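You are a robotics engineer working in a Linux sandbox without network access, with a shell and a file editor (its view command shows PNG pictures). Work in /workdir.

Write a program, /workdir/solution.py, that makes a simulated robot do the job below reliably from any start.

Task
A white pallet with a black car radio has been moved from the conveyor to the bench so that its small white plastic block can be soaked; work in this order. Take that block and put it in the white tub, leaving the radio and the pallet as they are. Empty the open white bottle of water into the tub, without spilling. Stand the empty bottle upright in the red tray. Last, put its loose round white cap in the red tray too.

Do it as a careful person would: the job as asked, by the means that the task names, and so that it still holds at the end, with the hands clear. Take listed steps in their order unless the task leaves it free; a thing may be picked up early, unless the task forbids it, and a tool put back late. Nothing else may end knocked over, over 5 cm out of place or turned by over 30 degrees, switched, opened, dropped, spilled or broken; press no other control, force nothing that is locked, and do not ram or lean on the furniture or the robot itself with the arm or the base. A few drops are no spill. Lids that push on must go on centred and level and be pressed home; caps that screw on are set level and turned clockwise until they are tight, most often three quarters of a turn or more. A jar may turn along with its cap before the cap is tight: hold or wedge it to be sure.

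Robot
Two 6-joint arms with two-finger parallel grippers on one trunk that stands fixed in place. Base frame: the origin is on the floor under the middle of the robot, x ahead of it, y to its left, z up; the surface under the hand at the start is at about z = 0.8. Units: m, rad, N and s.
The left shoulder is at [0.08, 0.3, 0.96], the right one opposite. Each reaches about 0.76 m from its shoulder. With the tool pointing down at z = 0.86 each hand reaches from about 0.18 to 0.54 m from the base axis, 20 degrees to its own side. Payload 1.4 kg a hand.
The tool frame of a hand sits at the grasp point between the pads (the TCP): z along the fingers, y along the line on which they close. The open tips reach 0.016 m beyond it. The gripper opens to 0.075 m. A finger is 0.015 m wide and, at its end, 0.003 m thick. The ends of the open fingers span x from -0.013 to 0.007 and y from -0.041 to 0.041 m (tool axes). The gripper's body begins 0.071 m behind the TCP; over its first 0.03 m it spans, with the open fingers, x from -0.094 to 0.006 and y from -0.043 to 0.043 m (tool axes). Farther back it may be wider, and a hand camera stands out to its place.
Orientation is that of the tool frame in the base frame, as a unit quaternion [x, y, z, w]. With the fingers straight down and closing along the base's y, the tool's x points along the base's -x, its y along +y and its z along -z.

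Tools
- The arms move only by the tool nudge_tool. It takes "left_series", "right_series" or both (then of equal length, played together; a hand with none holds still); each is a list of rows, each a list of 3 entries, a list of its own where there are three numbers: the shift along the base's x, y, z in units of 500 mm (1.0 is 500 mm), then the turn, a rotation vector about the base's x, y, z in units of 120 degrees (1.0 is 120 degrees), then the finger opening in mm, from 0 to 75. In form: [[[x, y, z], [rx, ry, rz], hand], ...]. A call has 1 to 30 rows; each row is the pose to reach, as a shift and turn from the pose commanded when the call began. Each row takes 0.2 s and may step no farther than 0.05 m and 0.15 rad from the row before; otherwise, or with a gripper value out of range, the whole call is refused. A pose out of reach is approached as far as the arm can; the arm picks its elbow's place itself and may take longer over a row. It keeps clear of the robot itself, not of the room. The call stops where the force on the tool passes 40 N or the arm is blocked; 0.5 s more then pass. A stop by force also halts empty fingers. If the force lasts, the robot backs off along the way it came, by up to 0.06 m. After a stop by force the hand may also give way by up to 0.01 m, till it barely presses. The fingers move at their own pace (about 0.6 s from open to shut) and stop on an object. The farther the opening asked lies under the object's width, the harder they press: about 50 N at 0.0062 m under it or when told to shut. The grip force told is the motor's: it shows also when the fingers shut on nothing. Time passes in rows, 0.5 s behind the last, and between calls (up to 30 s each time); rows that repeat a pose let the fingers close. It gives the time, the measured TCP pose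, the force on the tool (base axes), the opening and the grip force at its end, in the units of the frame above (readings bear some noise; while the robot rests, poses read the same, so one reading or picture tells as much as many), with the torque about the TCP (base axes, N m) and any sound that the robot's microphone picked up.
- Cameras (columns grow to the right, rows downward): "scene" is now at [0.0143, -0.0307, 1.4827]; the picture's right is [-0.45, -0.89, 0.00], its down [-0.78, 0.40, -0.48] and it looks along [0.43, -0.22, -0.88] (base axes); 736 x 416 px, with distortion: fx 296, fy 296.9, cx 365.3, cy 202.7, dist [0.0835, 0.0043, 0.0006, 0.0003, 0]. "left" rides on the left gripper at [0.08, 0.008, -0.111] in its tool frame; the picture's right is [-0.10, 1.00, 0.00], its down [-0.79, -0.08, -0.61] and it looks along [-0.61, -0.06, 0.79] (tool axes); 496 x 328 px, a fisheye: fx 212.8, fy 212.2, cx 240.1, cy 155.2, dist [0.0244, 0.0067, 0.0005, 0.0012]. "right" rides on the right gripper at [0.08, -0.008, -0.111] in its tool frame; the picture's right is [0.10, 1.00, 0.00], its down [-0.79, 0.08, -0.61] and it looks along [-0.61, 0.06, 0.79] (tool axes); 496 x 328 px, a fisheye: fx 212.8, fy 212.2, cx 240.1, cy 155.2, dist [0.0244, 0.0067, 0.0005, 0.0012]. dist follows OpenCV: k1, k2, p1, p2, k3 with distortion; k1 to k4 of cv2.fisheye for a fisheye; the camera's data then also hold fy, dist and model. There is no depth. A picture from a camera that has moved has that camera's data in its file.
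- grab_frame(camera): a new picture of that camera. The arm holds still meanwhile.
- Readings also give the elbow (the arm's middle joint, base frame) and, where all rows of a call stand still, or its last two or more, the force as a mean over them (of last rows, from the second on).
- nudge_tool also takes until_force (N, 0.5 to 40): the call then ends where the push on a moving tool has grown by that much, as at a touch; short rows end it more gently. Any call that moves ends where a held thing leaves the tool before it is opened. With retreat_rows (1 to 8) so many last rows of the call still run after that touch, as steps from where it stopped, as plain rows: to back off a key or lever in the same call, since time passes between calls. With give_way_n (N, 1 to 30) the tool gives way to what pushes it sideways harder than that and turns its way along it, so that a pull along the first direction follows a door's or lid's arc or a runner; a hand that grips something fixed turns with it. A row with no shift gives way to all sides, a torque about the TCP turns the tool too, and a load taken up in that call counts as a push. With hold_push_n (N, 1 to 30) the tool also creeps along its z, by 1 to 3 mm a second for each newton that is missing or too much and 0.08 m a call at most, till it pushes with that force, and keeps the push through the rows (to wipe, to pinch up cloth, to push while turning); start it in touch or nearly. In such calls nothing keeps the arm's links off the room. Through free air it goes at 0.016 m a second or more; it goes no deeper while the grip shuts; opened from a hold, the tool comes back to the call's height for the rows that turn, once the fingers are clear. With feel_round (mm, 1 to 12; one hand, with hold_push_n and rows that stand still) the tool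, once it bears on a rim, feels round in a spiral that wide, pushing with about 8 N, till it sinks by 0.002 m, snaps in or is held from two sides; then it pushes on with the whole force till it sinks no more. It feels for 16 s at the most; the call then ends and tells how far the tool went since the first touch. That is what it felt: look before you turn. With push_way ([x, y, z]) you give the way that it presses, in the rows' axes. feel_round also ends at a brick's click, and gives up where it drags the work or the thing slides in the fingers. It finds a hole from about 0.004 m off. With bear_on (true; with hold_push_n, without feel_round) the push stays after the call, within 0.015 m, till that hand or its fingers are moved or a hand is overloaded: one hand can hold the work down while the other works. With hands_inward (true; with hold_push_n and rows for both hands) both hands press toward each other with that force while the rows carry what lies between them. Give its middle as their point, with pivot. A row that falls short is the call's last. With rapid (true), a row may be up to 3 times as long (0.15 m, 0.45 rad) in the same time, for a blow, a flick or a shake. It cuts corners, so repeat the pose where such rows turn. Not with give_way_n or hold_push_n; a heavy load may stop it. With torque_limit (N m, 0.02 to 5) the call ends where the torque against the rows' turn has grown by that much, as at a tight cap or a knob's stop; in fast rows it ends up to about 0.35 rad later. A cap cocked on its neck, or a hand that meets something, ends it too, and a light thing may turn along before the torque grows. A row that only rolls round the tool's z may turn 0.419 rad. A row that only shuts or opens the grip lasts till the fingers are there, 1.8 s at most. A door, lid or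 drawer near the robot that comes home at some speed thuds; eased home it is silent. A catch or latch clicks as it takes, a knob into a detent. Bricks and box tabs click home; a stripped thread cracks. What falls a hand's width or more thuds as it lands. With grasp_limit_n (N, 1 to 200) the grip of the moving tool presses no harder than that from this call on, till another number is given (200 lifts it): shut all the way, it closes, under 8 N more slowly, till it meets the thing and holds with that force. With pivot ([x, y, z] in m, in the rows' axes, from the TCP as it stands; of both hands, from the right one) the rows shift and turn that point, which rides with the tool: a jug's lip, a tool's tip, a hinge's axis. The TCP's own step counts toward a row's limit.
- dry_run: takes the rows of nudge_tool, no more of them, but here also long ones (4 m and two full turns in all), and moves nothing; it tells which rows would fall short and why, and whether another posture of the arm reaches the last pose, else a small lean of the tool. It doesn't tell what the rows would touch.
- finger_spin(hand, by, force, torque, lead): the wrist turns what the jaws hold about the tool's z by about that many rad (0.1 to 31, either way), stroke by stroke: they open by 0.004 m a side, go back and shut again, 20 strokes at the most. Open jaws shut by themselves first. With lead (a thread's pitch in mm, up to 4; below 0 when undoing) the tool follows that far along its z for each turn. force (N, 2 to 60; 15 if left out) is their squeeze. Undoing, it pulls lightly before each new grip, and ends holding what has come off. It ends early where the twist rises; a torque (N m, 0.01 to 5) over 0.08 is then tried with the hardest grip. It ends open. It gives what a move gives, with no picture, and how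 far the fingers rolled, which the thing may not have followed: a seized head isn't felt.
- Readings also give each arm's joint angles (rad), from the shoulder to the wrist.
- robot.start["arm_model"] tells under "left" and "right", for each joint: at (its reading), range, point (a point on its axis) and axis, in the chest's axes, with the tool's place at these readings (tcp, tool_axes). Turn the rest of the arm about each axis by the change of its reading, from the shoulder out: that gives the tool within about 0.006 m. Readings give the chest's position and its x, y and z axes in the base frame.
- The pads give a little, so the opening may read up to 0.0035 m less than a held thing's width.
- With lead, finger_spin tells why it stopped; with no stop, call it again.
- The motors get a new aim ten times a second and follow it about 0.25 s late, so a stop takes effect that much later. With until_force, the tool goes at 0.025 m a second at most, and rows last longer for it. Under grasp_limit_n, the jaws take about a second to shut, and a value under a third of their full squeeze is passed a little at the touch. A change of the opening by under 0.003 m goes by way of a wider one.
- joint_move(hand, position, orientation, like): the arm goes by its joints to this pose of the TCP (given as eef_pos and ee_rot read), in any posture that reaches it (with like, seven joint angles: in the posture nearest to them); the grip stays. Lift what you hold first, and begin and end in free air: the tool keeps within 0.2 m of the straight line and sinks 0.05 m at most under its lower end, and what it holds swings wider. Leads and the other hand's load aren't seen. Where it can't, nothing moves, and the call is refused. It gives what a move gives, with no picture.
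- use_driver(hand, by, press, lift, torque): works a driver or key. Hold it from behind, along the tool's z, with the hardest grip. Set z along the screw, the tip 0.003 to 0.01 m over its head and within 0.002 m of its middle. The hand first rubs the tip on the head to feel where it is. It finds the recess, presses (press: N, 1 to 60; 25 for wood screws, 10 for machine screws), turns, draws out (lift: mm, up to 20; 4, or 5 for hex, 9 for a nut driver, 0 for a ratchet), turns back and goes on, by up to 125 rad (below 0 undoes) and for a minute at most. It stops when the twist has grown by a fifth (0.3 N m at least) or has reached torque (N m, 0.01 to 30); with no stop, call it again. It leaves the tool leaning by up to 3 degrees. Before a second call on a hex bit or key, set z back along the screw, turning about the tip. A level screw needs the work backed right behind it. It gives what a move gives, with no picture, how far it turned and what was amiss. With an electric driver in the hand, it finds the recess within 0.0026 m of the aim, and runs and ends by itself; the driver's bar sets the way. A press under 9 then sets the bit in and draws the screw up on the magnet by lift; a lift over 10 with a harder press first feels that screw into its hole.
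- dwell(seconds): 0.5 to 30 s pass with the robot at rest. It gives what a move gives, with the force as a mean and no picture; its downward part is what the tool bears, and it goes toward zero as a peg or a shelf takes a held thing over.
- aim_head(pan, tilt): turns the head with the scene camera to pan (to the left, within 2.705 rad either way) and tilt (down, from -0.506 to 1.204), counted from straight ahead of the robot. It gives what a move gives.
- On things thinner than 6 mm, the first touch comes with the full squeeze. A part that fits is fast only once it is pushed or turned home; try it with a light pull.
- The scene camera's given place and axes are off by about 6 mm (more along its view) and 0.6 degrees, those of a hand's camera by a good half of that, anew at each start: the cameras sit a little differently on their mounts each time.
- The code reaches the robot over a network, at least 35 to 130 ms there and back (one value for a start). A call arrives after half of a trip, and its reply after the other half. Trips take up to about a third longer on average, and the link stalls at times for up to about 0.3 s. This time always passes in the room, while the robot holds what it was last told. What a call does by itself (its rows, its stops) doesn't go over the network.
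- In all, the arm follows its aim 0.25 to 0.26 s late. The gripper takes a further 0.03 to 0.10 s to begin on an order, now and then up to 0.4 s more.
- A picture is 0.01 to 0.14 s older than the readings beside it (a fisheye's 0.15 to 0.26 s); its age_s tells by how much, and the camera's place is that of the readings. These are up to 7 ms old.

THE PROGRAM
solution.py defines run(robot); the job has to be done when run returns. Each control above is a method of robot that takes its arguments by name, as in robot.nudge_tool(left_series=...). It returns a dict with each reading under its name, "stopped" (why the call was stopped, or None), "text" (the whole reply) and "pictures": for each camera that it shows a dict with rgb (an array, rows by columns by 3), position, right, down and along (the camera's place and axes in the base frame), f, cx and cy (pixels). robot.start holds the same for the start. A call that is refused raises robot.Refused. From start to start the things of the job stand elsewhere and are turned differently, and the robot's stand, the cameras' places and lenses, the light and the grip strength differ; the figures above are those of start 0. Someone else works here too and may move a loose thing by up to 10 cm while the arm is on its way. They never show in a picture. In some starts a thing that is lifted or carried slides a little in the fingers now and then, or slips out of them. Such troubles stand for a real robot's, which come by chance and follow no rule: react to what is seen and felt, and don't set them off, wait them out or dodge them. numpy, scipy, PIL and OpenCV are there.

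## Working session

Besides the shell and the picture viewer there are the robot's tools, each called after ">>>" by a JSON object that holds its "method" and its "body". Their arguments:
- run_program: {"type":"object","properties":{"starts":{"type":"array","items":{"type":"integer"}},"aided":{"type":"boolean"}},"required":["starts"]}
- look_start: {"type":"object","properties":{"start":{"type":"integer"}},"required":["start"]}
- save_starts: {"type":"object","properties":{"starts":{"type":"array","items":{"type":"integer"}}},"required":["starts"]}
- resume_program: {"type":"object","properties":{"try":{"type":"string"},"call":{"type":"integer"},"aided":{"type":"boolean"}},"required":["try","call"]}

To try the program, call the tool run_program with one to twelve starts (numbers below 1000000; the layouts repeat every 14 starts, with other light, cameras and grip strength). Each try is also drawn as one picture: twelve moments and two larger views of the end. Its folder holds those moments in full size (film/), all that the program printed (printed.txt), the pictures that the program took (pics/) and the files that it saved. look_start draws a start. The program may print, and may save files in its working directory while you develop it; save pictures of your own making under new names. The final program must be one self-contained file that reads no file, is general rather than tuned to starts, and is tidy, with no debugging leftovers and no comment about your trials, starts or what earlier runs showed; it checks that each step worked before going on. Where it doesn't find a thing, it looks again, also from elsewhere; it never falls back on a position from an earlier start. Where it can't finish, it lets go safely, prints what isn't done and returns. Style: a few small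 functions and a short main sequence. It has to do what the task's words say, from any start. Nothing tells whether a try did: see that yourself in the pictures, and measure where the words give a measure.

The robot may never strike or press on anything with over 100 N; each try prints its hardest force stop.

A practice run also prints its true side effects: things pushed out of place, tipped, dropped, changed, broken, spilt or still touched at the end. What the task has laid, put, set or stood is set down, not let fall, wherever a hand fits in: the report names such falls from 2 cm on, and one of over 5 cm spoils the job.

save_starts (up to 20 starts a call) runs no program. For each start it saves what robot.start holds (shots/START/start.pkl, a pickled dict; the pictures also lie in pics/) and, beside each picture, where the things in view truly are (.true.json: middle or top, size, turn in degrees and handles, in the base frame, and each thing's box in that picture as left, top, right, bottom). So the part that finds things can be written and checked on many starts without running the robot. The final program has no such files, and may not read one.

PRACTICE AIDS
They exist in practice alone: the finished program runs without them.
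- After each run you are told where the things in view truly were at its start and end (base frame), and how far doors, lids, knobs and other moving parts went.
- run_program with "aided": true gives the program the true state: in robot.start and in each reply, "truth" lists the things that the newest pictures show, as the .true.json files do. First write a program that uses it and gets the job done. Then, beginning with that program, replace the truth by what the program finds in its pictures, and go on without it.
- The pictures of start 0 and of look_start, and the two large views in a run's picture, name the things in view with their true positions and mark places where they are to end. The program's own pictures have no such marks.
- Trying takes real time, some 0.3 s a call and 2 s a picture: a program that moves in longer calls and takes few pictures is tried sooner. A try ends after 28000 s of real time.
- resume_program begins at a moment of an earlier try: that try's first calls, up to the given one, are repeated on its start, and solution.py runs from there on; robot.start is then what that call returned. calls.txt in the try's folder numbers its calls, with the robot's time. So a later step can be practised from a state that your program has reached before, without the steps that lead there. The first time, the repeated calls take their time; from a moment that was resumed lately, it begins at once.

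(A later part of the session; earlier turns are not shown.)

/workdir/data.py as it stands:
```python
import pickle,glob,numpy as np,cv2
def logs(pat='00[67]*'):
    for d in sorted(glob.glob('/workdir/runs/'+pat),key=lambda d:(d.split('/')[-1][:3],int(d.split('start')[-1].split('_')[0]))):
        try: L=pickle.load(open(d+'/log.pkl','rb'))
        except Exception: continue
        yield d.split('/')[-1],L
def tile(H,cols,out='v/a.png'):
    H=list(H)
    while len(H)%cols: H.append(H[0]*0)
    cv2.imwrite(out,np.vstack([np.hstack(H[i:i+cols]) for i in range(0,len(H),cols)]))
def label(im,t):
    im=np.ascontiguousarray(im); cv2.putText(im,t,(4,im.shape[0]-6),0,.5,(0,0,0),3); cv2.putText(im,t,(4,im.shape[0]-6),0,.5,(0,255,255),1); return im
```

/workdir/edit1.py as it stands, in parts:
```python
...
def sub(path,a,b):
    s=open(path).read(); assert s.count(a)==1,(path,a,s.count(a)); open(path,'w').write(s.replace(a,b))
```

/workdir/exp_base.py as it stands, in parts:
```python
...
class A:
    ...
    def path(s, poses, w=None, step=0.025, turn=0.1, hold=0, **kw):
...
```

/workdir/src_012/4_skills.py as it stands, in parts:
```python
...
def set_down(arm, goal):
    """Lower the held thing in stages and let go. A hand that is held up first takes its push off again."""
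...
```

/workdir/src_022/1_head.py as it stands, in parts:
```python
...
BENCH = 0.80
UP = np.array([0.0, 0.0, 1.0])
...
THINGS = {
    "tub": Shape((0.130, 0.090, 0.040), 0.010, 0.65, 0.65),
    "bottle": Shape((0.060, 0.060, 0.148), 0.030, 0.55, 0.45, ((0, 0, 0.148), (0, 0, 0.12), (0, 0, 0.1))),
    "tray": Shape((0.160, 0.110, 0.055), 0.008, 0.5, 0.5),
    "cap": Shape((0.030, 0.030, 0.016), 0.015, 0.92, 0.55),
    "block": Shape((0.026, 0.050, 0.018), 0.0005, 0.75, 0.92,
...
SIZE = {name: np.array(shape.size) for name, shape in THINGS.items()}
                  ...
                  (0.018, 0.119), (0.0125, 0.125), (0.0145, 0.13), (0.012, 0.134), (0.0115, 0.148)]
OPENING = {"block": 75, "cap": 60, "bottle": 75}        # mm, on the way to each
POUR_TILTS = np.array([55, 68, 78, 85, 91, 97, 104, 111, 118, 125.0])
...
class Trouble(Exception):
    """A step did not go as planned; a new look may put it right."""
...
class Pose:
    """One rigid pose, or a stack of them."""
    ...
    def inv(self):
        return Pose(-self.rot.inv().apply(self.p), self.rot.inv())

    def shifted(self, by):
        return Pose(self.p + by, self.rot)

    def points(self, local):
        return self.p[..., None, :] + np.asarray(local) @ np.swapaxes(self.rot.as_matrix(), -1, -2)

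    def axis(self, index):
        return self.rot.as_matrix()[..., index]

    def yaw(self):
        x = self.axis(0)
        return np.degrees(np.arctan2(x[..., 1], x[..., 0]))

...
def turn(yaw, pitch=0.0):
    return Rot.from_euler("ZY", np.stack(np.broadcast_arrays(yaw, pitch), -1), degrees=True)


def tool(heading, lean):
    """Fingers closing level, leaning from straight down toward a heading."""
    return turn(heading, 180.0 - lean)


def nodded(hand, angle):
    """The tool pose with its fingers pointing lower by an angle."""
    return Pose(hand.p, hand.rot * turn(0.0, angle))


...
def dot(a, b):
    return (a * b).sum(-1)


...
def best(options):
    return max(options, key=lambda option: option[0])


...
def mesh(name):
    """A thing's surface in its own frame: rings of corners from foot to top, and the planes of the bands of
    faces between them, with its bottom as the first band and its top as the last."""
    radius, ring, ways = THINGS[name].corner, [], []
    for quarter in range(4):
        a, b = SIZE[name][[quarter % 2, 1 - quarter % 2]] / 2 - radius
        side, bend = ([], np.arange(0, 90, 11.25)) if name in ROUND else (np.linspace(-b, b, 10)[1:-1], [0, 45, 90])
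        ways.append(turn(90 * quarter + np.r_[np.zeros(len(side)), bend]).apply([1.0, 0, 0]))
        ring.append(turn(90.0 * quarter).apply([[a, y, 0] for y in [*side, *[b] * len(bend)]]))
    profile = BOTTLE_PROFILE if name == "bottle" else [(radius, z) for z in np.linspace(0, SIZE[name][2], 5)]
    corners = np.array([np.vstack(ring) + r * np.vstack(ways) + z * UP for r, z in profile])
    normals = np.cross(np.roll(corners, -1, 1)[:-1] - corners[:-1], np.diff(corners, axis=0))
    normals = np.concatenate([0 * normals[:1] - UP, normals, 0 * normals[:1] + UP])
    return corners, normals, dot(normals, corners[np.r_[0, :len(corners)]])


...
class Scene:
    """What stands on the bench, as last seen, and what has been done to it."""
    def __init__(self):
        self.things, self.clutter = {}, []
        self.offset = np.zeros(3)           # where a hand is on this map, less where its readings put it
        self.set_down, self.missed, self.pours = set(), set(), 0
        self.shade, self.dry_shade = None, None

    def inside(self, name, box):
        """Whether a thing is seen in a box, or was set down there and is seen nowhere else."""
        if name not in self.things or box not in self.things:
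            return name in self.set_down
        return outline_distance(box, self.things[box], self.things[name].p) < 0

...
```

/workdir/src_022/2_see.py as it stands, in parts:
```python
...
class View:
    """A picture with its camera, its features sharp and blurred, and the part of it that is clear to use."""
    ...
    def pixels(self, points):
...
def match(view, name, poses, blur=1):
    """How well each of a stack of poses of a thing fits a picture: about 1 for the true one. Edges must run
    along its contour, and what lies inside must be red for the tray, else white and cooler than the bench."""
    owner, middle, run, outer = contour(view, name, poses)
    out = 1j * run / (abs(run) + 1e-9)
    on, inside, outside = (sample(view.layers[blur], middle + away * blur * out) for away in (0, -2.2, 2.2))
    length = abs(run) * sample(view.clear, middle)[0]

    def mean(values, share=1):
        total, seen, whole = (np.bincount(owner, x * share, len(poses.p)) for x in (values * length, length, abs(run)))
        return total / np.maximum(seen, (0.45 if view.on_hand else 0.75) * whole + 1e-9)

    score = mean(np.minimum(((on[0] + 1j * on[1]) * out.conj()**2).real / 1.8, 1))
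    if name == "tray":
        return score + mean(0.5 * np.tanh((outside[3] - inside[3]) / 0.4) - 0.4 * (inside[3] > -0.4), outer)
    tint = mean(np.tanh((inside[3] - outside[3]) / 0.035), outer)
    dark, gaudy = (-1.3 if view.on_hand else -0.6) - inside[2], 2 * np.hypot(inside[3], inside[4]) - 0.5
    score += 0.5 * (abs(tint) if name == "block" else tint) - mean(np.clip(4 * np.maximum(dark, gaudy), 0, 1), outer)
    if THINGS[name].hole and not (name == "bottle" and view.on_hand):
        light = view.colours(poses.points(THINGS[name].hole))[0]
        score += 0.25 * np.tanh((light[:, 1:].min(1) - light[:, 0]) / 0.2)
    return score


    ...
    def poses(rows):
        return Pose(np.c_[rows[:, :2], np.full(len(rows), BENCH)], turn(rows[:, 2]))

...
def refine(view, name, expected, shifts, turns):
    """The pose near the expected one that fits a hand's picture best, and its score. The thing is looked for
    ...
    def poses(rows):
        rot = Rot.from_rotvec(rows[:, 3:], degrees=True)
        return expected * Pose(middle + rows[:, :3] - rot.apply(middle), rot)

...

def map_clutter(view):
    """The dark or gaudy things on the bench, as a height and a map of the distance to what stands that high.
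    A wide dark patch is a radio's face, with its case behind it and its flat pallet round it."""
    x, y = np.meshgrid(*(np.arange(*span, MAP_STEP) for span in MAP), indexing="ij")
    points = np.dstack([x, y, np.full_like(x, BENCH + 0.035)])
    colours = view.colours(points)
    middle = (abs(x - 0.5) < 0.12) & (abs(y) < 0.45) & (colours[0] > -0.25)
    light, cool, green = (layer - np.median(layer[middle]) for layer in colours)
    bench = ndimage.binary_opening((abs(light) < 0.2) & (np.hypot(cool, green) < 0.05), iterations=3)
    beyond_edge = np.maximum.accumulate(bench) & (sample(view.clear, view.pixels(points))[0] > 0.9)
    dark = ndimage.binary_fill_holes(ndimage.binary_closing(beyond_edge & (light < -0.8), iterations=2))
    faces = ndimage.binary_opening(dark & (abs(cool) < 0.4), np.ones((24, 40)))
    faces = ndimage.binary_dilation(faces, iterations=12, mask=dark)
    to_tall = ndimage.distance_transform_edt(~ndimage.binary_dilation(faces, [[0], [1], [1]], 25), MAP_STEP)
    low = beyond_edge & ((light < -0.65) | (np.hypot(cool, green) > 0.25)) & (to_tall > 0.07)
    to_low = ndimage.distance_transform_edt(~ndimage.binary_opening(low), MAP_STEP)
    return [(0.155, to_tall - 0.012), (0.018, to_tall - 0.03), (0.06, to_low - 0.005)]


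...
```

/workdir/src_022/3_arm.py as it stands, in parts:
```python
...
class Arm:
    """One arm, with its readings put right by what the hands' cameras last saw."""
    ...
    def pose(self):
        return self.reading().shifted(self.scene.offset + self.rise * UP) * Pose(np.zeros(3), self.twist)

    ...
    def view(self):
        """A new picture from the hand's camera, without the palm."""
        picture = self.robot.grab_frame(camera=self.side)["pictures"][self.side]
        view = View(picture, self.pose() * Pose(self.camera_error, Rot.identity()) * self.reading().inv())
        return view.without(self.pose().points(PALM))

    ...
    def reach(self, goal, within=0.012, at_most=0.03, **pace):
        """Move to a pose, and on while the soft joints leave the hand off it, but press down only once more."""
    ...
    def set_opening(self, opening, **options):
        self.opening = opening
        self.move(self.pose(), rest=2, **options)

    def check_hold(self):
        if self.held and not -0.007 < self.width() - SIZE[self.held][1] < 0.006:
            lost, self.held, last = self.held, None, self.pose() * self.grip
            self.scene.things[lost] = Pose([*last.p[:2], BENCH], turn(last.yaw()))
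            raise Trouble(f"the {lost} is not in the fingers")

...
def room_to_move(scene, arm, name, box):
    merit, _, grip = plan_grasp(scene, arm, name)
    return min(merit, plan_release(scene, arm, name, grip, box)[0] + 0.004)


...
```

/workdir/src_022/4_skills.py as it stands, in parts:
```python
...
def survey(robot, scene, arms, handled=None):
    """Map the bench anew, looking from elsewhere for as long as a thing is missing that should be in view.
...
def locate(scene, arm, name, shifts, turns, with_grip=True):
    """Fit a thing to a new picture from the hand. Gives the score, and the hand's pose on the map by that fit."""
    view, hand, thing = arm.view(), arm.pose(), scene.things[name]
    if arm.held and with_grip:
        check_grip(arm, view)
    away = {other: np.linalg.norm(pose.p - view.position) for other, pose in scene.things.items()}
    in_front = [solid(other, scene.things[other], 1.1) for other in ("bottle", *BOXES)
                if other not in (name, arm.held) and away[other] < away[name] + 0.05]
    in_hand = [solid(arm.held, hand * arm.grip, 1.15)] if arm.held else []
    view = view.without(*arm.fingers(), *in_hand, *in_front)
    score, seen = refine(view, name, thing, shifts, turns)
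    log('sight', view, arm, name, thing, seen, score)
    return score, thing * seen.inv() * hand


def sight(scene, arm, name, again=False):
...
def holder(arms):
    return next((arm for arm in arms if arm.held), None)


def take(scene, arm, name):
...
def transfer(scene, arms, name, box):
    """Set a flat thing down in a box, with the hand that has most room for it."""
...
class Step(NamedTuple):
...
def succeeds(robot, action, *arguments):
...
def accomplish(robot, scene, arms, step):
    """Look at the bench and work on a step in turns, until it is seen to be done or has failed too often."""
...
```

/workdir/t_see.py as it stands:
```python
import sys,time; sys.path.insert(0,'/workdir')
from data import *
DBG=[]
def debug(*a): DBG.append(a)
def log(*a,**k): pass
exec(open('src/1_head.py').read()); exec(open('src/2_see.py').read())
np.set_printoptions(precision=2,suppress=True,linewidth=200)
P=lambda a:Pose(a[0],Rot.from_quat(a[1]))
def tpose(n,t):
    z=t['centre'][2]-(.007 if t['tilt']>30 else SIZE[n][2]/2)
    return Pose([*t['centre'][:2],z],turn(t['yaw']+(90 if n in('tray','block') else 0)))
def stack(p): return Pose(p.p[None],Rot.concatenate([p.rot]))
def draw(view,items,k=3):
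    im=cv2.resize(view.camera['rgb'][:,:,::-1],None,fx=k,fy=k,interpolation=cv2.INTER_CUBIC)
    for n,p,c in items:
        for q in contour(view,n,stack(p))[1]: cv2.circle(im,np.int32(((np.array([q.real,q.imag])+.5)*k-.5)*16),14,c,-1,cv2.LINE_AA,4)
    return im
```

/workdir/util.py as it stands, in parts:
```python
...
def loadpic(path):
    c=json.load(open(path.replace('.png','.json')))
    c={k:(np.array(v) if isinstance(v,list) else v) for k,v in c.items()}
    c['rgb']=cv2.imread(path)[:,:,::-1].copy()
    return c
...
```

View /workdir/v/a.png

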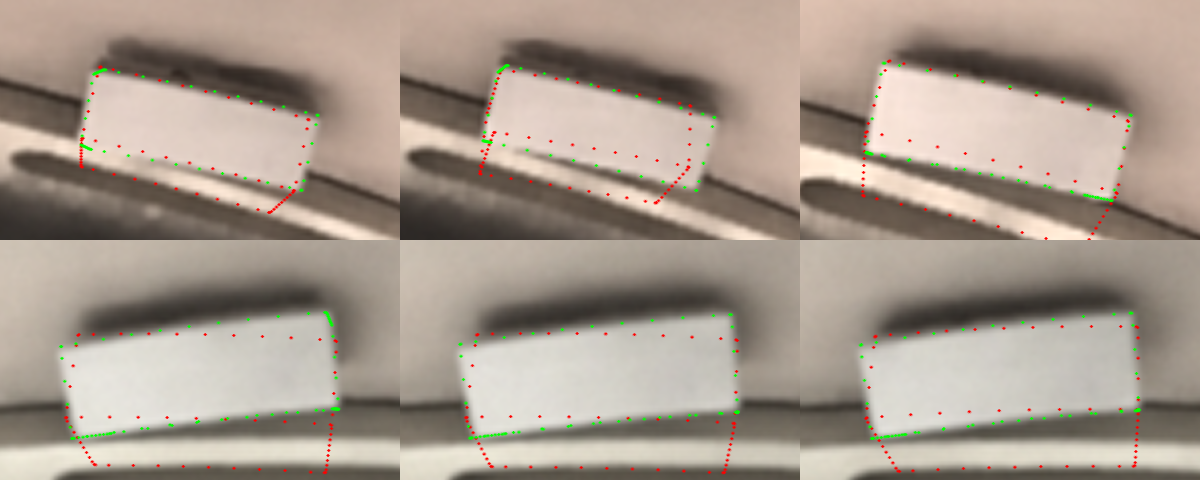

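```bash
cd /workdir && grep -h "TRUTH block\|TRUTH cap\|not in the f" runs/006_start0/debug.txt runs/014_start52/debug.txt runs/011_start20/debug.txt runs/014_start56/debug.txt runs/006_start0/printed.txt 2>/dev/null | cut -c1-150 | head -24
cat > /tmp/e.py <<'EOF'
import sys; sys.path.insert(0,'/workdir')
from edit1 import sub
p='/workdir/src/2_see.py'
sub(p,'''        score += 0.25 * np.tanh((light[:, 1:].min(1) - light[:, 0]) / 0.2)
''','''        top_shows = dot(view.position - poses.points([SIZE[name][2] * UP])[:, 0], poses.axis(2)) > 0
        score += 0.25 * top_shows * np.tanh((light[:, 1:].min(1) - light[:, 0]) / 0.2)
''')
sub(p,'''def map_clutter(view):''','''def refine_rolled(view, name, expected, shifts):
    """The same for a thing that may have rolled over about its y; it is given as if it stood upright in that place."""
    score, seen = refine(view, name, expected, shifts, [6, 180, 12])
    middle, rot = SIZE[name][2] / 2 * UP, Rot.from_rotvec(np.cross(expected.axis(1), seen.axis(1))) * expected.rot
    return score, Pose(seen.points([middle])[0] - rot.apply(middle), rot)


def map_clutter(view):''')
EOF
python3 /tmp/e.py
cat > t_roll.py <<'EOF'
exec(open('t_see.py').read())
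from util import loadpic
import glob
from multiprocessing import Pool
exp=Pose([.47,.127,.8],turn(12.))
for f in sorted(glob.glob('runs/027_start126/pics/0[3-9]*t.png')):
    v=View(loadpic(f)); t=time.time()
    s,seen=refine_rolled(v,'block',exp,[.04,.04,.02]); print(f[-13:],'%.2f'%s,(seen.points([[0,0,.009]])[0]-exp.p)*1000,(exp.rot.inv()*seen.rot).as_rotvec(degrees=True).round(),'%.1f s'%(time.time()-t))
def work(a):
    n,L=a; out=[]
    for l in L:
        if l['tag']=='sight' and l['name']=='block' and l.get('score') is not None and l.get('clear') is not None:
            v=View(l['pic']); v.clear=np.float32(l['clear']); e=P(l['expected'])
            moved=np.linalg.norm(np.array(l['truth']['block']['centre'][:2])-e.p[:2]) if 'block' in l['truth'] else -1
            s,seen=refine_rolled(v,'block',e,[.04,.04,.02])
            out.append((n,round(l['clock']),l['score'],s,1000*moved,1000*np.linalg.norm(seen.p-P(l['seen']).p),1000*np.linalg.norm(seen.p-e.p)))
    return out
R=[r for a in Pool(2).map(work,[x for p in ('01[2349]*','020*') for x in logs(p)],1) for r in a]
G=np.array([r[2:] for r in R if r[2]>.92 and r[4]<40]); print(len(G),'good: min',G.min(0),'med',np.median(G,0),'max',G.max(0))
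for r in R:
    if r[2]<.92 or r[4]>=40 or r[5]>5: print(r[:2],np.array(r[2:]))
EOF
OMP_NUM_THREADS=1 timeout 570 python3 t_roll.py
```

```text
  [27.4] TRUTH block [0.472, 0.292, 0.809] -> [0.406, 0.253, 0.809] 0
  [61.5] TRUTH block [0.407, 0.254, 0.809] -> [0.401, 0.253, 0.809] 0
  [61.5] TROUBLE the block is not in the fingers
  [43.8] TRUTH block [0.453, 0.002, 0.82] -> [0.454, 0.001, 0.813] 0
  [236.8] TRUTH cap [0.4, 0.11, 0.808] -> [0.406, 0.099, 0.808] 0
  [236.8] TROUBLE the cap is not in the fingers
  [293.6] TRUTH cap [0.383, -0.191, 0.816] -> [0.386, -0.189, 0.812] 0
  [238.2] TROUBLE the cap is not in the fingers
  [14.5] TRUTH block [0.472, 0.142, 0.809] -> [0.421, 0.207, 0.809] 0
  [14.5] TRUTH block [0.421, 0.207, 0.809] -> [0.415, 0.215, 0.809] 0
  [31.6] TRUTH block [0.416, 0.216, 0.81] -> [0.414, 0.22, 0.809] 0
  [31.6] TROUBLE the block is not in the fingers
  [47.6] TRUTH block [0.416, 0.22, 0.81] -> [0.409, 0.225, 0.813] 16
  [47.6] TROUBLE the block is not in the fingers
  [48.6] TRUTH block [0.409, 0.225, 0.813] -> [0.419, 0.222, 0.807] 45
033_right.png 1.17 [-6.08 17.83 10.67] [  0.  -0. -10.] 1.3 s
048_right.png 1.25 [-5.19 18.43  9.22] [  1.  -0. -11.] 1.2 s
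051_right.png 1.48 [-12.67  11.49  11.45] [ 5.  0. -3.] 1.2 s
/063_left.png 1.30 [ -8.8  -12.35  11.42] [-3. -0.  5.] 1.2 s
/076_left.png 1.29 [ -8.53 -12.55  11.52] [-2.  0.  6.] 1.2 s
/088_left.png 1.32 [-11.2  -13.44  12.46] [-5.  0.  2.] 1.0 s
93 good: min [0.93 1.11 0.83 0.08 0.67] med [1.36 1.37 8.58 0.36 2.47] max [ 1.49  1.49 23.47 24.08 32.15]
('013_start31', 23) [ 1.06  1.3  23.47 24.08 27.85]
('013_start31', 26) [ 1.11  1.37 23.47 11.51 11.02]
('013_start31', 29) [ 0.94  1.11 23.47  7.8  12.26]
('014_start52', 27) [ 0.63  0.92 86.2  24.12 15.27]
('014_start59', 22) [ 1.18  1.31 11.9  20.13 12.34]
('014_start59', 24) [ 1.16  1.29 11.9  17.08 15.16]
('014_start59', 27) [ 0.93  1.18 11.9  16.76 19.83]
('019_start60', 30) [ 0.46  0.88 88.66 16.84 25.93]
('019_start65', 30) [ 0.57  0.92 91.31 22.63 28.79]
('019_start67', 24) [  1.18   0.94 103.2  110.5   26.17]
('019_start73', 24) [ 1.    1.25  7.92 15.36 25.07]
('019_start73', 27) [ 1.07  1.23  7.92 13.58 12.84]
('019_start73', 30) [ 0.98  1.13  7.92  8.78 11.56]
('020_start75', 31) [ 0.58  1.03 73.59 19.27 14.01]
('020_start80', 26) [ 0.63  1.28 54.09 58.97 52.69]
```

```bash
cd /workdir && cp src_022/2_see.py src/2_see.py && cat > /tmp/e.py <<'EOF'
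import sys; sys.path.insert(0,'/workdir')
from edit1 import sub
p='/workdir/src/2_see.py'
sub(p,'''        score += 0.25 * np.tanh((light[:, 1:].min(1) - light[:, 0]) / 0.2)
''','''        top_shows = dot(view.position - poses.points([SIZE[name][2] * UP])[:, 0], poses.axis(2)) > 0
        score += 0.25 * top_shows * np.tanh((light[:, 1:].min(1) - light[:, 0]) / 0.2)
''')
sub(p,'''def map_clutter(view):''','''def refine_dropped(view, name, expected, shifts, turns):
    """The same for a block that may lie on any of its long sides; it is given as if it stood upright in that place."""
    options = []
    for roll, height in BLOCK_RESTS:
        for rot in (turn(0.0, roll), turn(180.0, roll)):
            rest = Pose(height * UP - rot.apply(SIZE[name][2] / 2 * UP), rot)
            score, seen = refine(view, name, expected * rest, shifts, turns)
            debug('rest', roll, round(score, 2), ((seen * rest.inv()).p - expected.p) * 1000)
            options.append((score, seen * rest.inv()))
    return best(options)


def map_clutter(view):''')
p='/workdir/src/1_head.py'
sub(p,'''OPENING = {''','''BLOCK_RESTS = ((0, 0.009), (45, 0.007), (-90, 0.013), (180, 0.009))     # its roll, and the height of its middle
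OPENING = {''')
sub(p,'''    normals = np.cross(np.roll''','''    if name == "block":         # it is undercut on the side where it laps over the pallet
        corners[..., 0] -= (corners[..., 0] / SIZE[name][0] + 0.5) * np.maximum(0.012 - corners[..., 2], 0)
    normals = np.cross(np.roll''')
EOF
python3 /tmp/e.py
cat > t_roll.py <<'EOF'
exec(open('t_see.py').read())
from util import loadpic
import glob
from multiprocessing import Pool
exp=Pose([.46,.127,.8],turn(12.))
for f in sorted(glob.glob('runs/027_start126/pics/0[3-9]*t.png')):
    v=View(loadpic(f)); t=time.time(); DBG.clear()
    s,seen=refine_dropped(v,'block',exp,[.04,.04,.02],[6,6,7]); print(f[-13:],'%.2f'%s,(seen.p-exp.p)*1000,(exp.rot.inv()*seen.rot).as_rotvec(degrees=True).round(),'%.1f s'%(time.time()-t),[float(d[2]) for d in DBG])
def work(a):
    n,L=a; out=[]; prev=None
    for l in L:
        first=prev!=(l['tag'],l.get('name')); prev=(l['tag'],l.get('name'))
        if l['tag']=='sight' and l['name']=='block' and l.get('score') is not None and l.get('clear') is not None:
            v=View(l['pic']); v.clear=np.float32(l['clear']); e=P(l['expected'])
            sh,tu=([.1,.1,.02],[6,6,7]) if first else ([.015,.015,.012],[3,3,3])
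            moved=np.linalg.norm(np.array(l['truth']['block']['centre'][:2])-e.p[:2]) if 'block' in l['truth'] else -1
            s,seen=refine(v,'block',e,sh,tu)
            out.append((n,round(l['clock']),l['score'],s,1000*moved,1000*np.linalg.norm(seen.p-P(l['seen']).p),1000*np.linalg.norm(seen.p-e.p),e.yaw()))
    return out
R=[r for a in Pool(2).map(work,[x for p in ('01[2349]*','020*') for x in logs(p)],1) for r in a]
G=np.array([r[2:] for r in R if r[2]>.92 and r[4]<40]); print(len(G),'good: min',G.min(0),'med',np.median(G,0),'max',G.max(0))
for r in R:
    if min(r[2:4])<1.15 or r[4]>=40 or r[5]>3: print(r[:2],np.array(r[2:]))
EOF
OMP_NUM_THREADS=1 timeout 570 python3 t_roll.py
```

```text
033_right.png 1.08 [-2.91 14.44 11.84] [ 6. -0. -3.] 8.2 s [0.78, 0.88, 1.04, 0.96, 0.89, 0.74, 0.92, 1.08]
048_right.png 1.07 [ 2.24 17.08  2.71] [ 2. -5. -3.] 9.8 s [0.79, 0.87, 1.07, 1.06, 0.96, 0.74, 0.9, 0.95]
051_right.png 1.39 [-1.58 12.31  4.02] [ 4. -2. -2.] 7.8 s [0.83, 0.84, 1.39, 1.04, 0.88, 0.82, 0.97, 1.12]
/063_left.png 1.27 [  0.96 -12.56   4.46] [-3. -4.  5.] 7.6 s [0.76, 0.89, 1.27, 1.03, 0.84, 0.91, 1.05, 1.07]
/076_left.png 1.27 [  1.06 -13.3    4.69] [-4. -3.  2.] 8.7 s [0.81, 0.9, 1.27, 1.0, 0.81, 0.9, 1.05, 1.07]
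/088_left.png 1.29 [  0.36 -13.45   4.44] [-5. -3.  2.] 9.2 s [0.82, 0.86, 1.29, 0.96, 0.83, 0.9, 1.04, 1.09]
93 good: min [   0.93    0.87    0.83    0.04    0.69 -179.18] med [1.36 1.36 8.58 0.26 2.58 0.02] max [ 1.49  1.49 23.47 40.04 39.72 10.44]
('013_start31', 23) [   1.06    1.12   23.47   40.04   39.72 -175.08]
('013_start31', 26) [   1.11    1.1    23.47    5.06    4.86 -175.08]
('013_start31', 29) [   0.94    0.87   23.47    3.22    4.23 -175.08]
('014_start52', 27) [ 0.63  0.63 86.2   0.23 11.29 -0.4 ]
('014_start59', 22) [   1.18    1.24   11.9    35.45   28.96 -177.01]
('014_start59', 24) [   1.16    0.97   11.9    14.48   12.21 -177.01]
('014_start59', 27) [   0.93    0.91   11.9     1.4     5.47 -177.01]
('019_start60', 30) [ 0.46  0.46 88.66  0.84 11.44  0.42]
('019_start65', 30) [ 0.57  0.57 91.31  0.62  7.45  0.02]
('019_start67', 24) [  1.18   1.18 103.2    0.84  94.56   0.27]
('019_start73', 24) [   1.      0.94    7.92   20.42   29.98 -179.18]
('019_start73', 27) [   1.07    1.09    7.92    7.69    6.37 -179.18]
('019_start73', 30) [   0.98    0.98    7.92    1.49    2.09 -179.18]
('020_start75', 31) [ 0.58  0.58 73.59  0.73  8.67  1.09]
('020_start80', 26) [ 0.63  0.5  54.09 27.26 11.97 -0.34]
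```

```bash
cd /workdir && cat > t_l3.py <<'EOF'
exec(open('t_see.py').read())
T=[]
for n,L in [x for p in ('013_start31','014_start59','019_start73') for x in logs(p)]:
    prev=None; k=0
    for l in L:
        first=prev!=(l['tag'],l.get('name')); prev=(l['tag'],l.get('name'))
        if l['tag'] in('sight','final') and l['name']=='block' and k<4:
            k+=1
            v=View(l['pic']); v.clear=np.float32(l['clear']); e=P(l['expected']); it=[]
            sh,tu=([.1,.1,.02],[6,6,7]) if first else ([.015,.015,.012],[3,3,3])
            if l['tag']=='sight':
                s,seen=refine(v,'block',e,sh,tu); it=[('block',P(l['seen']),(0,0,255)),('block',seen,(0,255,0))]
                print(n,'%.2f %.2f'%(l['score'],s),(P(l['seen']).p-e.p)*1000,(seen.p-e.p)*1000,(e.rot.inv()*seen.rot).as_rotvec(degrees=True).round(),l['truth']['block']['centre'],e.p)
            else: seen=e; it=[('block',e,(255,0,0))]
            c=v.pixels(seen.p[None])[0]; im=draw(v,it,4); x,y=int(c.real*4),max(int(c.imag*4),70)
            T.append(im[y-70:y+190,x-190:x+190])
tile(T,4)
EOF
OMP_NUM_THREADS=1 python3 t_l3.py
```

```text
013_start31 1.06 1.12 [ -6.65 -22.57   0.72] [ 29.06 -20.81 -17.32] [-2.  5. -0.] [0.504, 0.151, 0.809] [0.51 0.17 0.8 ]
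013_start31 1.11 1.10 [-0.39 -1.42 -0.25] [ 4.06 -0.72 -2.57] [-0.  1. -0.] [0.504, 0.151, 0.809] [0.51 0.17 0.8 ]
013_start31 0.94 0.87 [ 3.66  4.64 -0.35] [0.55 4.18 0.34] [1. 3. 0.] [0.504, 0.151, 0.809] [0.51 0.17 0.8 ]
014_start59 1.18 1.24 [-7.81 -3.03 -0.67] [ 23.15   1.53 -17.33] [-2.  6. -0.] [0.504, 0.151, 0.809] [0.52 0.15 0.8 ]
014_start59 1.16 0.97 [-1.96 -0.55  1.05] [10.76  1.05 -5.66] [0. 2. 0.] [0.504, 0.151, 0.809] [0.52 0.15 0.8 ]
014_start59 0.93 0.91 [ 2.95  3.13 -1.81] [ 4.32  2.87 -1.73] [ 0.  1. -0.] [0.504, 0.151, 0.809] [0.52 0.15 0.8 ]
019_start73 1.00 0.94 [ 9.3  -8.35 -0.83] [27.65 -6.51 -9.58] [-2.  3.  2.] [0.504, 0.151, 0.809] [0.5  0.16 0.8 ]
019_start73 1.07 1.09 [-1.03  0.08  0.98] [ 5.97 -0.01 -2.22] [ 0.  1. -0.] [0.504, 0.151, 0.809] [0.5  0.16 0.8 ]
019_start73 0.98 0.98 [2.74 1.74 0.77] [1.29 1.41 0.85] [1. 3. 0.] [0.504, 0.151, 0.809] [0.5  0.16 0.8 ]
```

View /workdir/v/a.png

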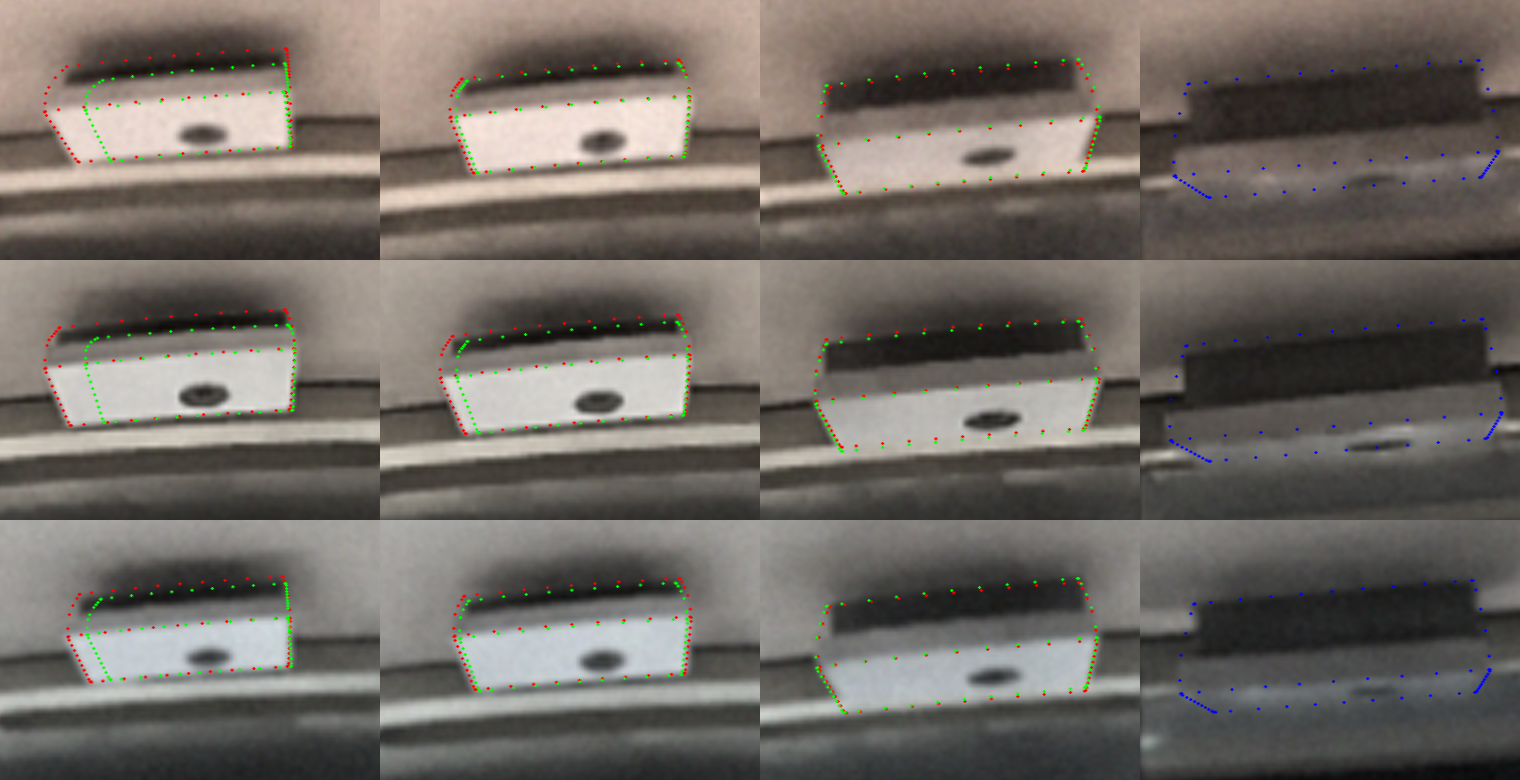

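```bash
cd /workdir && cat > t_var.py <<'EOF'
exec(open('t_see.py').read())
from util import loadpic
import glob
from multiprocessing import Pool
H,S=open('src/1_head.py').read(),open('src/2_see.py').read()
old='mean(np.clip(4 * np.maximum(dark, gaudy), 0, 1), outer)'
V={'box':(0,old),'hull':(1,old),
 'hull-2':(1,old.replace('dark,','dark - 0.8,')),
 'hull-none':(1,old.replace('dark,','dark - 9,')),
 'hull-allow':(1,'np.maximum(%s - 0.45, 0) / 0.55'%old),
 'box-2':(0,old.replace('dark,','dark - 0.8,'))}
D=[]
for n,L in [x for p in ('01[2349]*','020*') for x in logs(p)]:
    prev=None
    for l in L:
        first=prev!=(l['tag'],l.get('name')); prev=(l['tag'],l.get('name'))
        if l['tag']=='sight' and l['name']=='block' and l.get('score') is not None and l.get('clear') is not None and 'block' in l['truth']:
            e=P(l['expected']); moved=np.linalg.norm(np.array(l['truth']['block']['centre'][:2])-e.p[:2])
            kind='false' if l['score']<.8 else 'moved' if moved>.04 else 'flip' if abs(e.yaw())>90 else 'std'
            D.append((kind,first,l))
def work(k):
    hull,term=V[k]; G={'debug':lambda *a:0}
    exec(H if hull else H.replace('if name == "block":  ','if 0:  '),G); exec(S.replace(old,term),G); R={}
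    for kind,first,l in D:
        v=G['View'](l['pic']); v.clear=np.float32(l['clear']); e=G['Pose'](l['expected'][0],Rot.from_quat(l['expected'][1]))
        s,seen=G['refine'](v,'block',e,*(([.1,.1,.02],[6,6,7]) if first else ([.015,.015,.012],[3,3,3])))
        R.setdefault(kind,[]).append((s,1000*np.linalg.norm(seen.p-l['seen'][0])))
    R={a:np.array(b) for a,b in R.items()}
    return '%s\n  std min %.2f maxerr %.1f | moved %s | false %s\n  flip %s err %s'%(k,R['std'][:,0].min(),R['std'][:,1].max(),R['moved'][:,0],R['false'][:,0],R['flip'][:,0],R['flip'][:,1].round())
for r in Pool(2).imap(work,V): print(r,flush=True)
EOF
OMP_NUM_THREADS=1 timeout 570 python3 t_var.py
```

```text
box
  std min 1.17 maxerr 0.7 | moved [1.18] | false [0.63 0.46 0.57 0.58 0.63]
  flip [1.06 1.11 0.94 1.18 1.16 0.93 1.   1.07 0.98] err [0. 0. 0. 0. 0. 0. 0. 0. 0.]
hull
  std min 1.17 maxerr 0.7 | moved [1.18] | false [0.63 0.46 0.57 0.58 0.5 ]
  flip [1.12 1.1  0.87 1.24 0.97 0.91 0.94 1.09 0.98] err [40.  5.  3. 35. 14.  1. 20.  8.  1.]
hull-2
  std min 1.17 maxerr 0.7 | moved [1.18] | false [0.63 0.46 0.57 0.63 0.5 ]
  flip [1.15 1.11 1.1  1.24 1.18 1.14 1.08 1.19 1.16] err [43.  3.  2.  2.  3.  2.  0.  2.  2.]
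hull-none
  std min 1.17 maxerr 0.7 | moved [1.18] | false [0.63 0.46 0.57 0.63 0.5 ]
  flip [1.15 1.11 1.1  1.24 1.18 1.14 1.08 1.19 1.16] err [43.  3.  2.  2.  3.  2.  0.  2.  2.]
hull-allow
  std min 1.17 maxerr 0.7 | moved [1.18] | false [0.63 0.46 0.57 0.63 0.5 ]
  flip [1.15 1.11 1.1  1.24 1.18 1.14 1.08 1.19 1.16] err [43.  3.  2.  2.  3.  2.  0.  2.  2.]
box-2
  std min 1.17 maxerr 0.7 | moved [1.18] | false [0.63 0.47 0.57 0.62 0.63]
  flip [1.06 1.11 0.94 1.18 1.16 0.93 1.   1.07 0.98] err [0. 0. 0. 0. 0. 1. 2. 0. 0.]
```

```bash
cd /workdir && cat > /tmp/e.py <<'EOF'
import sys; sys.path.insert(0,'/workdir')
from edit1 import sub
p='/workdir/src/2_see.py'
sub(p,'''    dark, gaudy = (-1.3 if view.on_hand else -0.6) - inside[2], 2 * np.hypot(inside[3], inside[4]) - 0.5
''','''    darkest = -0.6 if not view.on_hand else -2.1 if name == "block" else -1.3
    dark, gaudy = darkest - inside[2], 2 * np.hypot(inside[3], inside[4]) - 0.5
''')
EOF
python3 /tmp/e.py; cat > t_l4.py <<'EOF'
exec(open('t_see.py').read())
for n,L in [x for p in ('013_start31','014_start59','019_start73') for x in logs(p)]:
    l=[l for l in L if l['tag']=='sight'][0]
    v=View(l['pic']); v.clear=np.float32(l['clear']); e=P(l['seen'])
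    s,seen=refine(v,'block',e,[.005,.005,.005],[3,3,3]); print(n,'near true %.2f'%s,(seen.p-e.p)*1000,match(v,'block',stack(seen)),match(v,'block',stack(seen),2.5))
    for span in (.1,.04):
        s,seen=refine(v,'block',P(l['expected']),[span,span,.02],[6,6,7]); print('   ',span,'%.2f'%s,(seen.p-e.p)*1000,match(v,'block',stack(seen)),match(v,'block',stack(seen),2.5))
    DBG.clear(); s,seen=refine_dropped(v,'block',P(l['expected']),[.04,.04,.02],[6,6,7]); print('    dropped %.2f'%s,(seen.p-e.p)*1000,[float(d[2]) for d in DBG])
EOF
OMP_NUM_THREADS=1 python3 t_l4.py
```

```text
013_start31 near true 1.08 [-0.24  0.48 -0.02] [1.08] [1.01]
    0.1 1.15 [ 37.87   2.14 -19.3 ] [1.24] [1.1]
    0.04 1.11 [ 38.04   2.01 -19.39] [1.24] [1.1]
    dropped 1.26 [19.81  1.05 -1.65] [1.11, 0.85, 1.26, 1.03, 0.7, 0.93, 1.04, 0.97]
014_start59 near true 1.25 [ 0.31 -0.04 -0.01] [1.25] [1.07]
    0.1 1.24 [ 1.9  -0.15 -0.88] [1.25] [1.06]
    0.04 1.24 [ 1.83 -0.06 -0.81] [1.25] [1.06]
    dropped 1.30 [11.    0.44  2.99] [1.24, 0.91, 1.3, 1.17, 0.74, 0.92, 1.02, 1.01]
019_start73 near true 1.09 [-0.02 -0.02  0.  ] [1.09] [1.01]
    0.1 1.08 [-0.1  -0.07  0.13] [1.09] [1.01]
    0.04 1.08 [-0.72  0.29  0.36] [1.1] [1.03]
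    dropped 1.08 [-0.72  0.29  0.36] [1.08, 0.75, 1.05, 0.96, 0.74, 0.77, 0.95, 0.82]
```

```bash
cd /workdir && cp src_022/*.py src/ && cat > /tmp/e.py <<'EOF'
import sys; sys.path.insert(0,'/workdir')
from edit1 import sub
p='/workdir/src/2_see.py'
sub(p,'''        score += 0.25 * np.tanh((light[:, 1:].min(1) - light[:, 0]) / 0.2)
''','''        top_shows = dot(view.position - poses.p, poses.axis(2)) > SIZE[name][2]
        score += 0.25 * top_shows * np.tanh((light[:, 1:].min(1) - light[:, 0]) / 0.2)
''')
sub(p,'''def map_clutter(view):''','''def refine_rolled(view, name, expected, shifts, turns):
    """The same for a block that has rolled over about its length; it is given as if it stood upright in that place."""
    options = []
    for roll, height in BLOCK_RESTS:
        for rot in (turn(0.0, roll), turn(180.0, roll)):
            rest = Pose(height * UP - rot.apply(SIZE[name][2] / 2 * UP), rot)
            score, seen = refine(view, name, expected * rest, shifts, turns)
            debug('rest', roll, round(score, 2), ((seen * rest.inv()).p - expected.p) * 1000)
            options.append((score, seen * rest.inv()))
    return best(options)


def map_clutter(view):''')
p='/workdir/src/1_head.py'
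sub(p,'''OPENING = {''','''BLOCK_RESTS = ((45, 0.007), (-90, 0.013), (180, 0.009))     # how else it can lie: roll, and height of its middle
OPENING = {''')
sub(p,'''        self.set_down, self.missed, self.pours = set(), set(), 0
''','''        self.set_down, self.missed, self.dropped, self.pours = set(), set(), set(), 0
''')
p='/workdir/src/3_arm.py'
sub(p,'''            raise Trouble(f"the {lost} is not in the fingers")''','''            self.scene.dropped.add(lost)
            raise Trouble(f"the {lost} is not in the fingers")''')
p='/workdir/src/4_skills.py'
sub(p,'''    score, seen = refine(view, name, thing, shifts, turns)
    log(''','''    score, seen = refine(view, name, thing, shifts, turns)
    if name == "block" and name in scene.dropped and score < THINGS[name].near_match:
        debug('upright', round(score, 2), (seen.p - thing.p) * 1000)
        score, seen = best([(score, seen), refine_rolled(view, name, thing, shifts, turns)])
    log(''')
EOF
python3 /tmp/e.py
cat > t_roll.py <<'EOF'
exec(open('t_see.py').read())
from util import loadpic
import glob
exp=Pose([.46,.127,.8],turn(12.))
for f in sorted(glob.glob('runs/027_start126/pics/0[3-9]*t.png')):
  for span in (.1,.04):
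    v=View(loadpic(f)); t=time.time(); DBG.clear(); u=refine(v,'block',exp,[span,span,.02],[6,6,7])[0]
    s,seen=refine_rolled(v,'block',exp,[span,span,.02],[6,6,7]); print(f[-13:],'%.2f %.2f'%(u,s),(seen.p-exp.p)*1000,(exp.rot.inv()*seen.rot).as_rotvec(degrees=True).round(),'%.1f s'%(time.time()-t),[float(d[2]) for d in DBG])
EOF
OMP_NUM_THREADS=1 python3 t_roll.py
cat > x_drop.py <<'EOF'

DROPS={'block':[(25,.03),(-45,.035),(-25,.06),(0,.05)],'cap':[(-50,.04),(-55,.07),(-45,.09)]}
def _run(robot):
    scene=Scene(); arms=[Arm(robot,scene,side) for side in ("left","right")]
    for arm in arms: succeeds(robot,arm.move,Pose(arm.pose().p+0.1*UP,tool(0.0,15.0)),arm.parking)
    survey(robot,scene,arms)
    for name,box in (('block','tub'),('cap','tray')):
        for nod,height in DROPS[name]:
            count=[0]
            def act():
                arm=holder(arms) or max(arms,key=lambda arm:room_to_move(scene,arm,name,box))
                if not arm.held: take(scene,arm,name)
                count[0]+=1
                spot=[min(arm.taken_at[0],scene.things['block' if name=='cap' and 0 else name].p[0]),arm.taken_at[1]] if count[0]<0 else HOME[name]
                hand=nodded(arm.pose(),nod); hand.p=np.array([*spot,BENCH+height+.02])
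                arm.reach(hand.shifted(.03*UP)); arm.reach(hand); arm.set_opening(75)
            HOME.setdefault(name,scene.things[name].p[:2]-[.04*(name=='block'),0])
            ok=accomplish(robot,scene,arms,Step('',name,act,lambda:count[0]>0))
            t=RAW[name]; print(name,nod,height,'ok' if ok else 'FAILED',t['centre'],t['tilt'],t['yaw'],flush=True); debug('DROPPED',name,ok,t['centre'],t['tilt'],t['yaw'])
            if not ok: break
        else: print(name,'final',accomplish(robot,scene,arms,Step('',name,lambda:transfer(scene,arms,name,box),lambda:scene.inside(name,box))))
        if 'bottle' not in scene.things or name not in scene.things:
            scene.set_down.add(name); succeeds(robot,survey,robot,scene,arms)
HOME={}
EOF
python3 build.py dev x_drop.py
```

```text
033_right.png 0.83 1.05 [-1.41 16.73  9.38] [ 9. -3. -1.] 7.5 s [1.05, 0.77, 0.7, 0.74, 0.96, 0.97]
033_right.png 0.87 1.04 [-2.24 15.98  9.79] [ 8. -3. -2.] 7.4 s [1.04, 0.76, 0.69, 0.73, 0.93, 0.93]
048_right.png 0.82 1.01 [-0.65 16.09  8.34] [ 8.  3. -3.] 7.6 s [1.01, 0.89, 0.74, 0.65, 0.95, 0.95]
048_right.png 0.80 1.02 [-3.58 14.91  9.95] [ 9.  1. -1.] 7.7 s [1.02, 0.88, 0.73, 0.65, 0.94, 0.94]
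051_right.png 0.84 1.38 [-0.74 12.41  3.72] [ 4. -3. -3.] 7.5 s [1.38, 1.03, 0.87, 0.84, 0.94, 0.94]
051_right.png 0.84 1.38 [-0.85 12.56  3.83] [ 4. -3. -2.] 7.3 s [1.38, 1.03, 0.87, 0.83, 0.94, 0.94]
/063_left.png 0.77 1.25 [  2.38 -12.48   4.05] [-2. -5.  5.] 7.7 s [1.25, 1.01, 0.91, 0.92, 1.03, 1.03]
/063_left.png 0.76 1.25 [  2.39 -12.54   4.05] [-2. -5.  5.] 7.5 s [1.25, 1.0, 0.91, 0.92, 1.03, 1.03]
/076_left.png 0.81 1.25 [  1.26 -13.26   5.28] [-4. -6.  2.] 7.6 s [1.25, 0.96, 0.9, 0.91, 1.03, 1.03]
/076_left.png 0.81 1.24 [  1.5  -13.04   5.12] [-4. -6.  2.] 7.4 s [1.24, 0.96, 0.9, 0.91, 1.03, 1.03]
/088_left.png 0.82 1.28 [  0.76 -13.32   4.73] [-5. -4.  2.] 7.6 s [1.28, 0.95, 0.91, 0.91, 1.02, 1.02]
/088_left.png 0.82 1.27 [  0.06 -12.73   5.02] [-2. -4.  5.] 7.4 s [1.27, 0.94, 0.91, 0.91, 1.01, 1.01]
1086 lines
```

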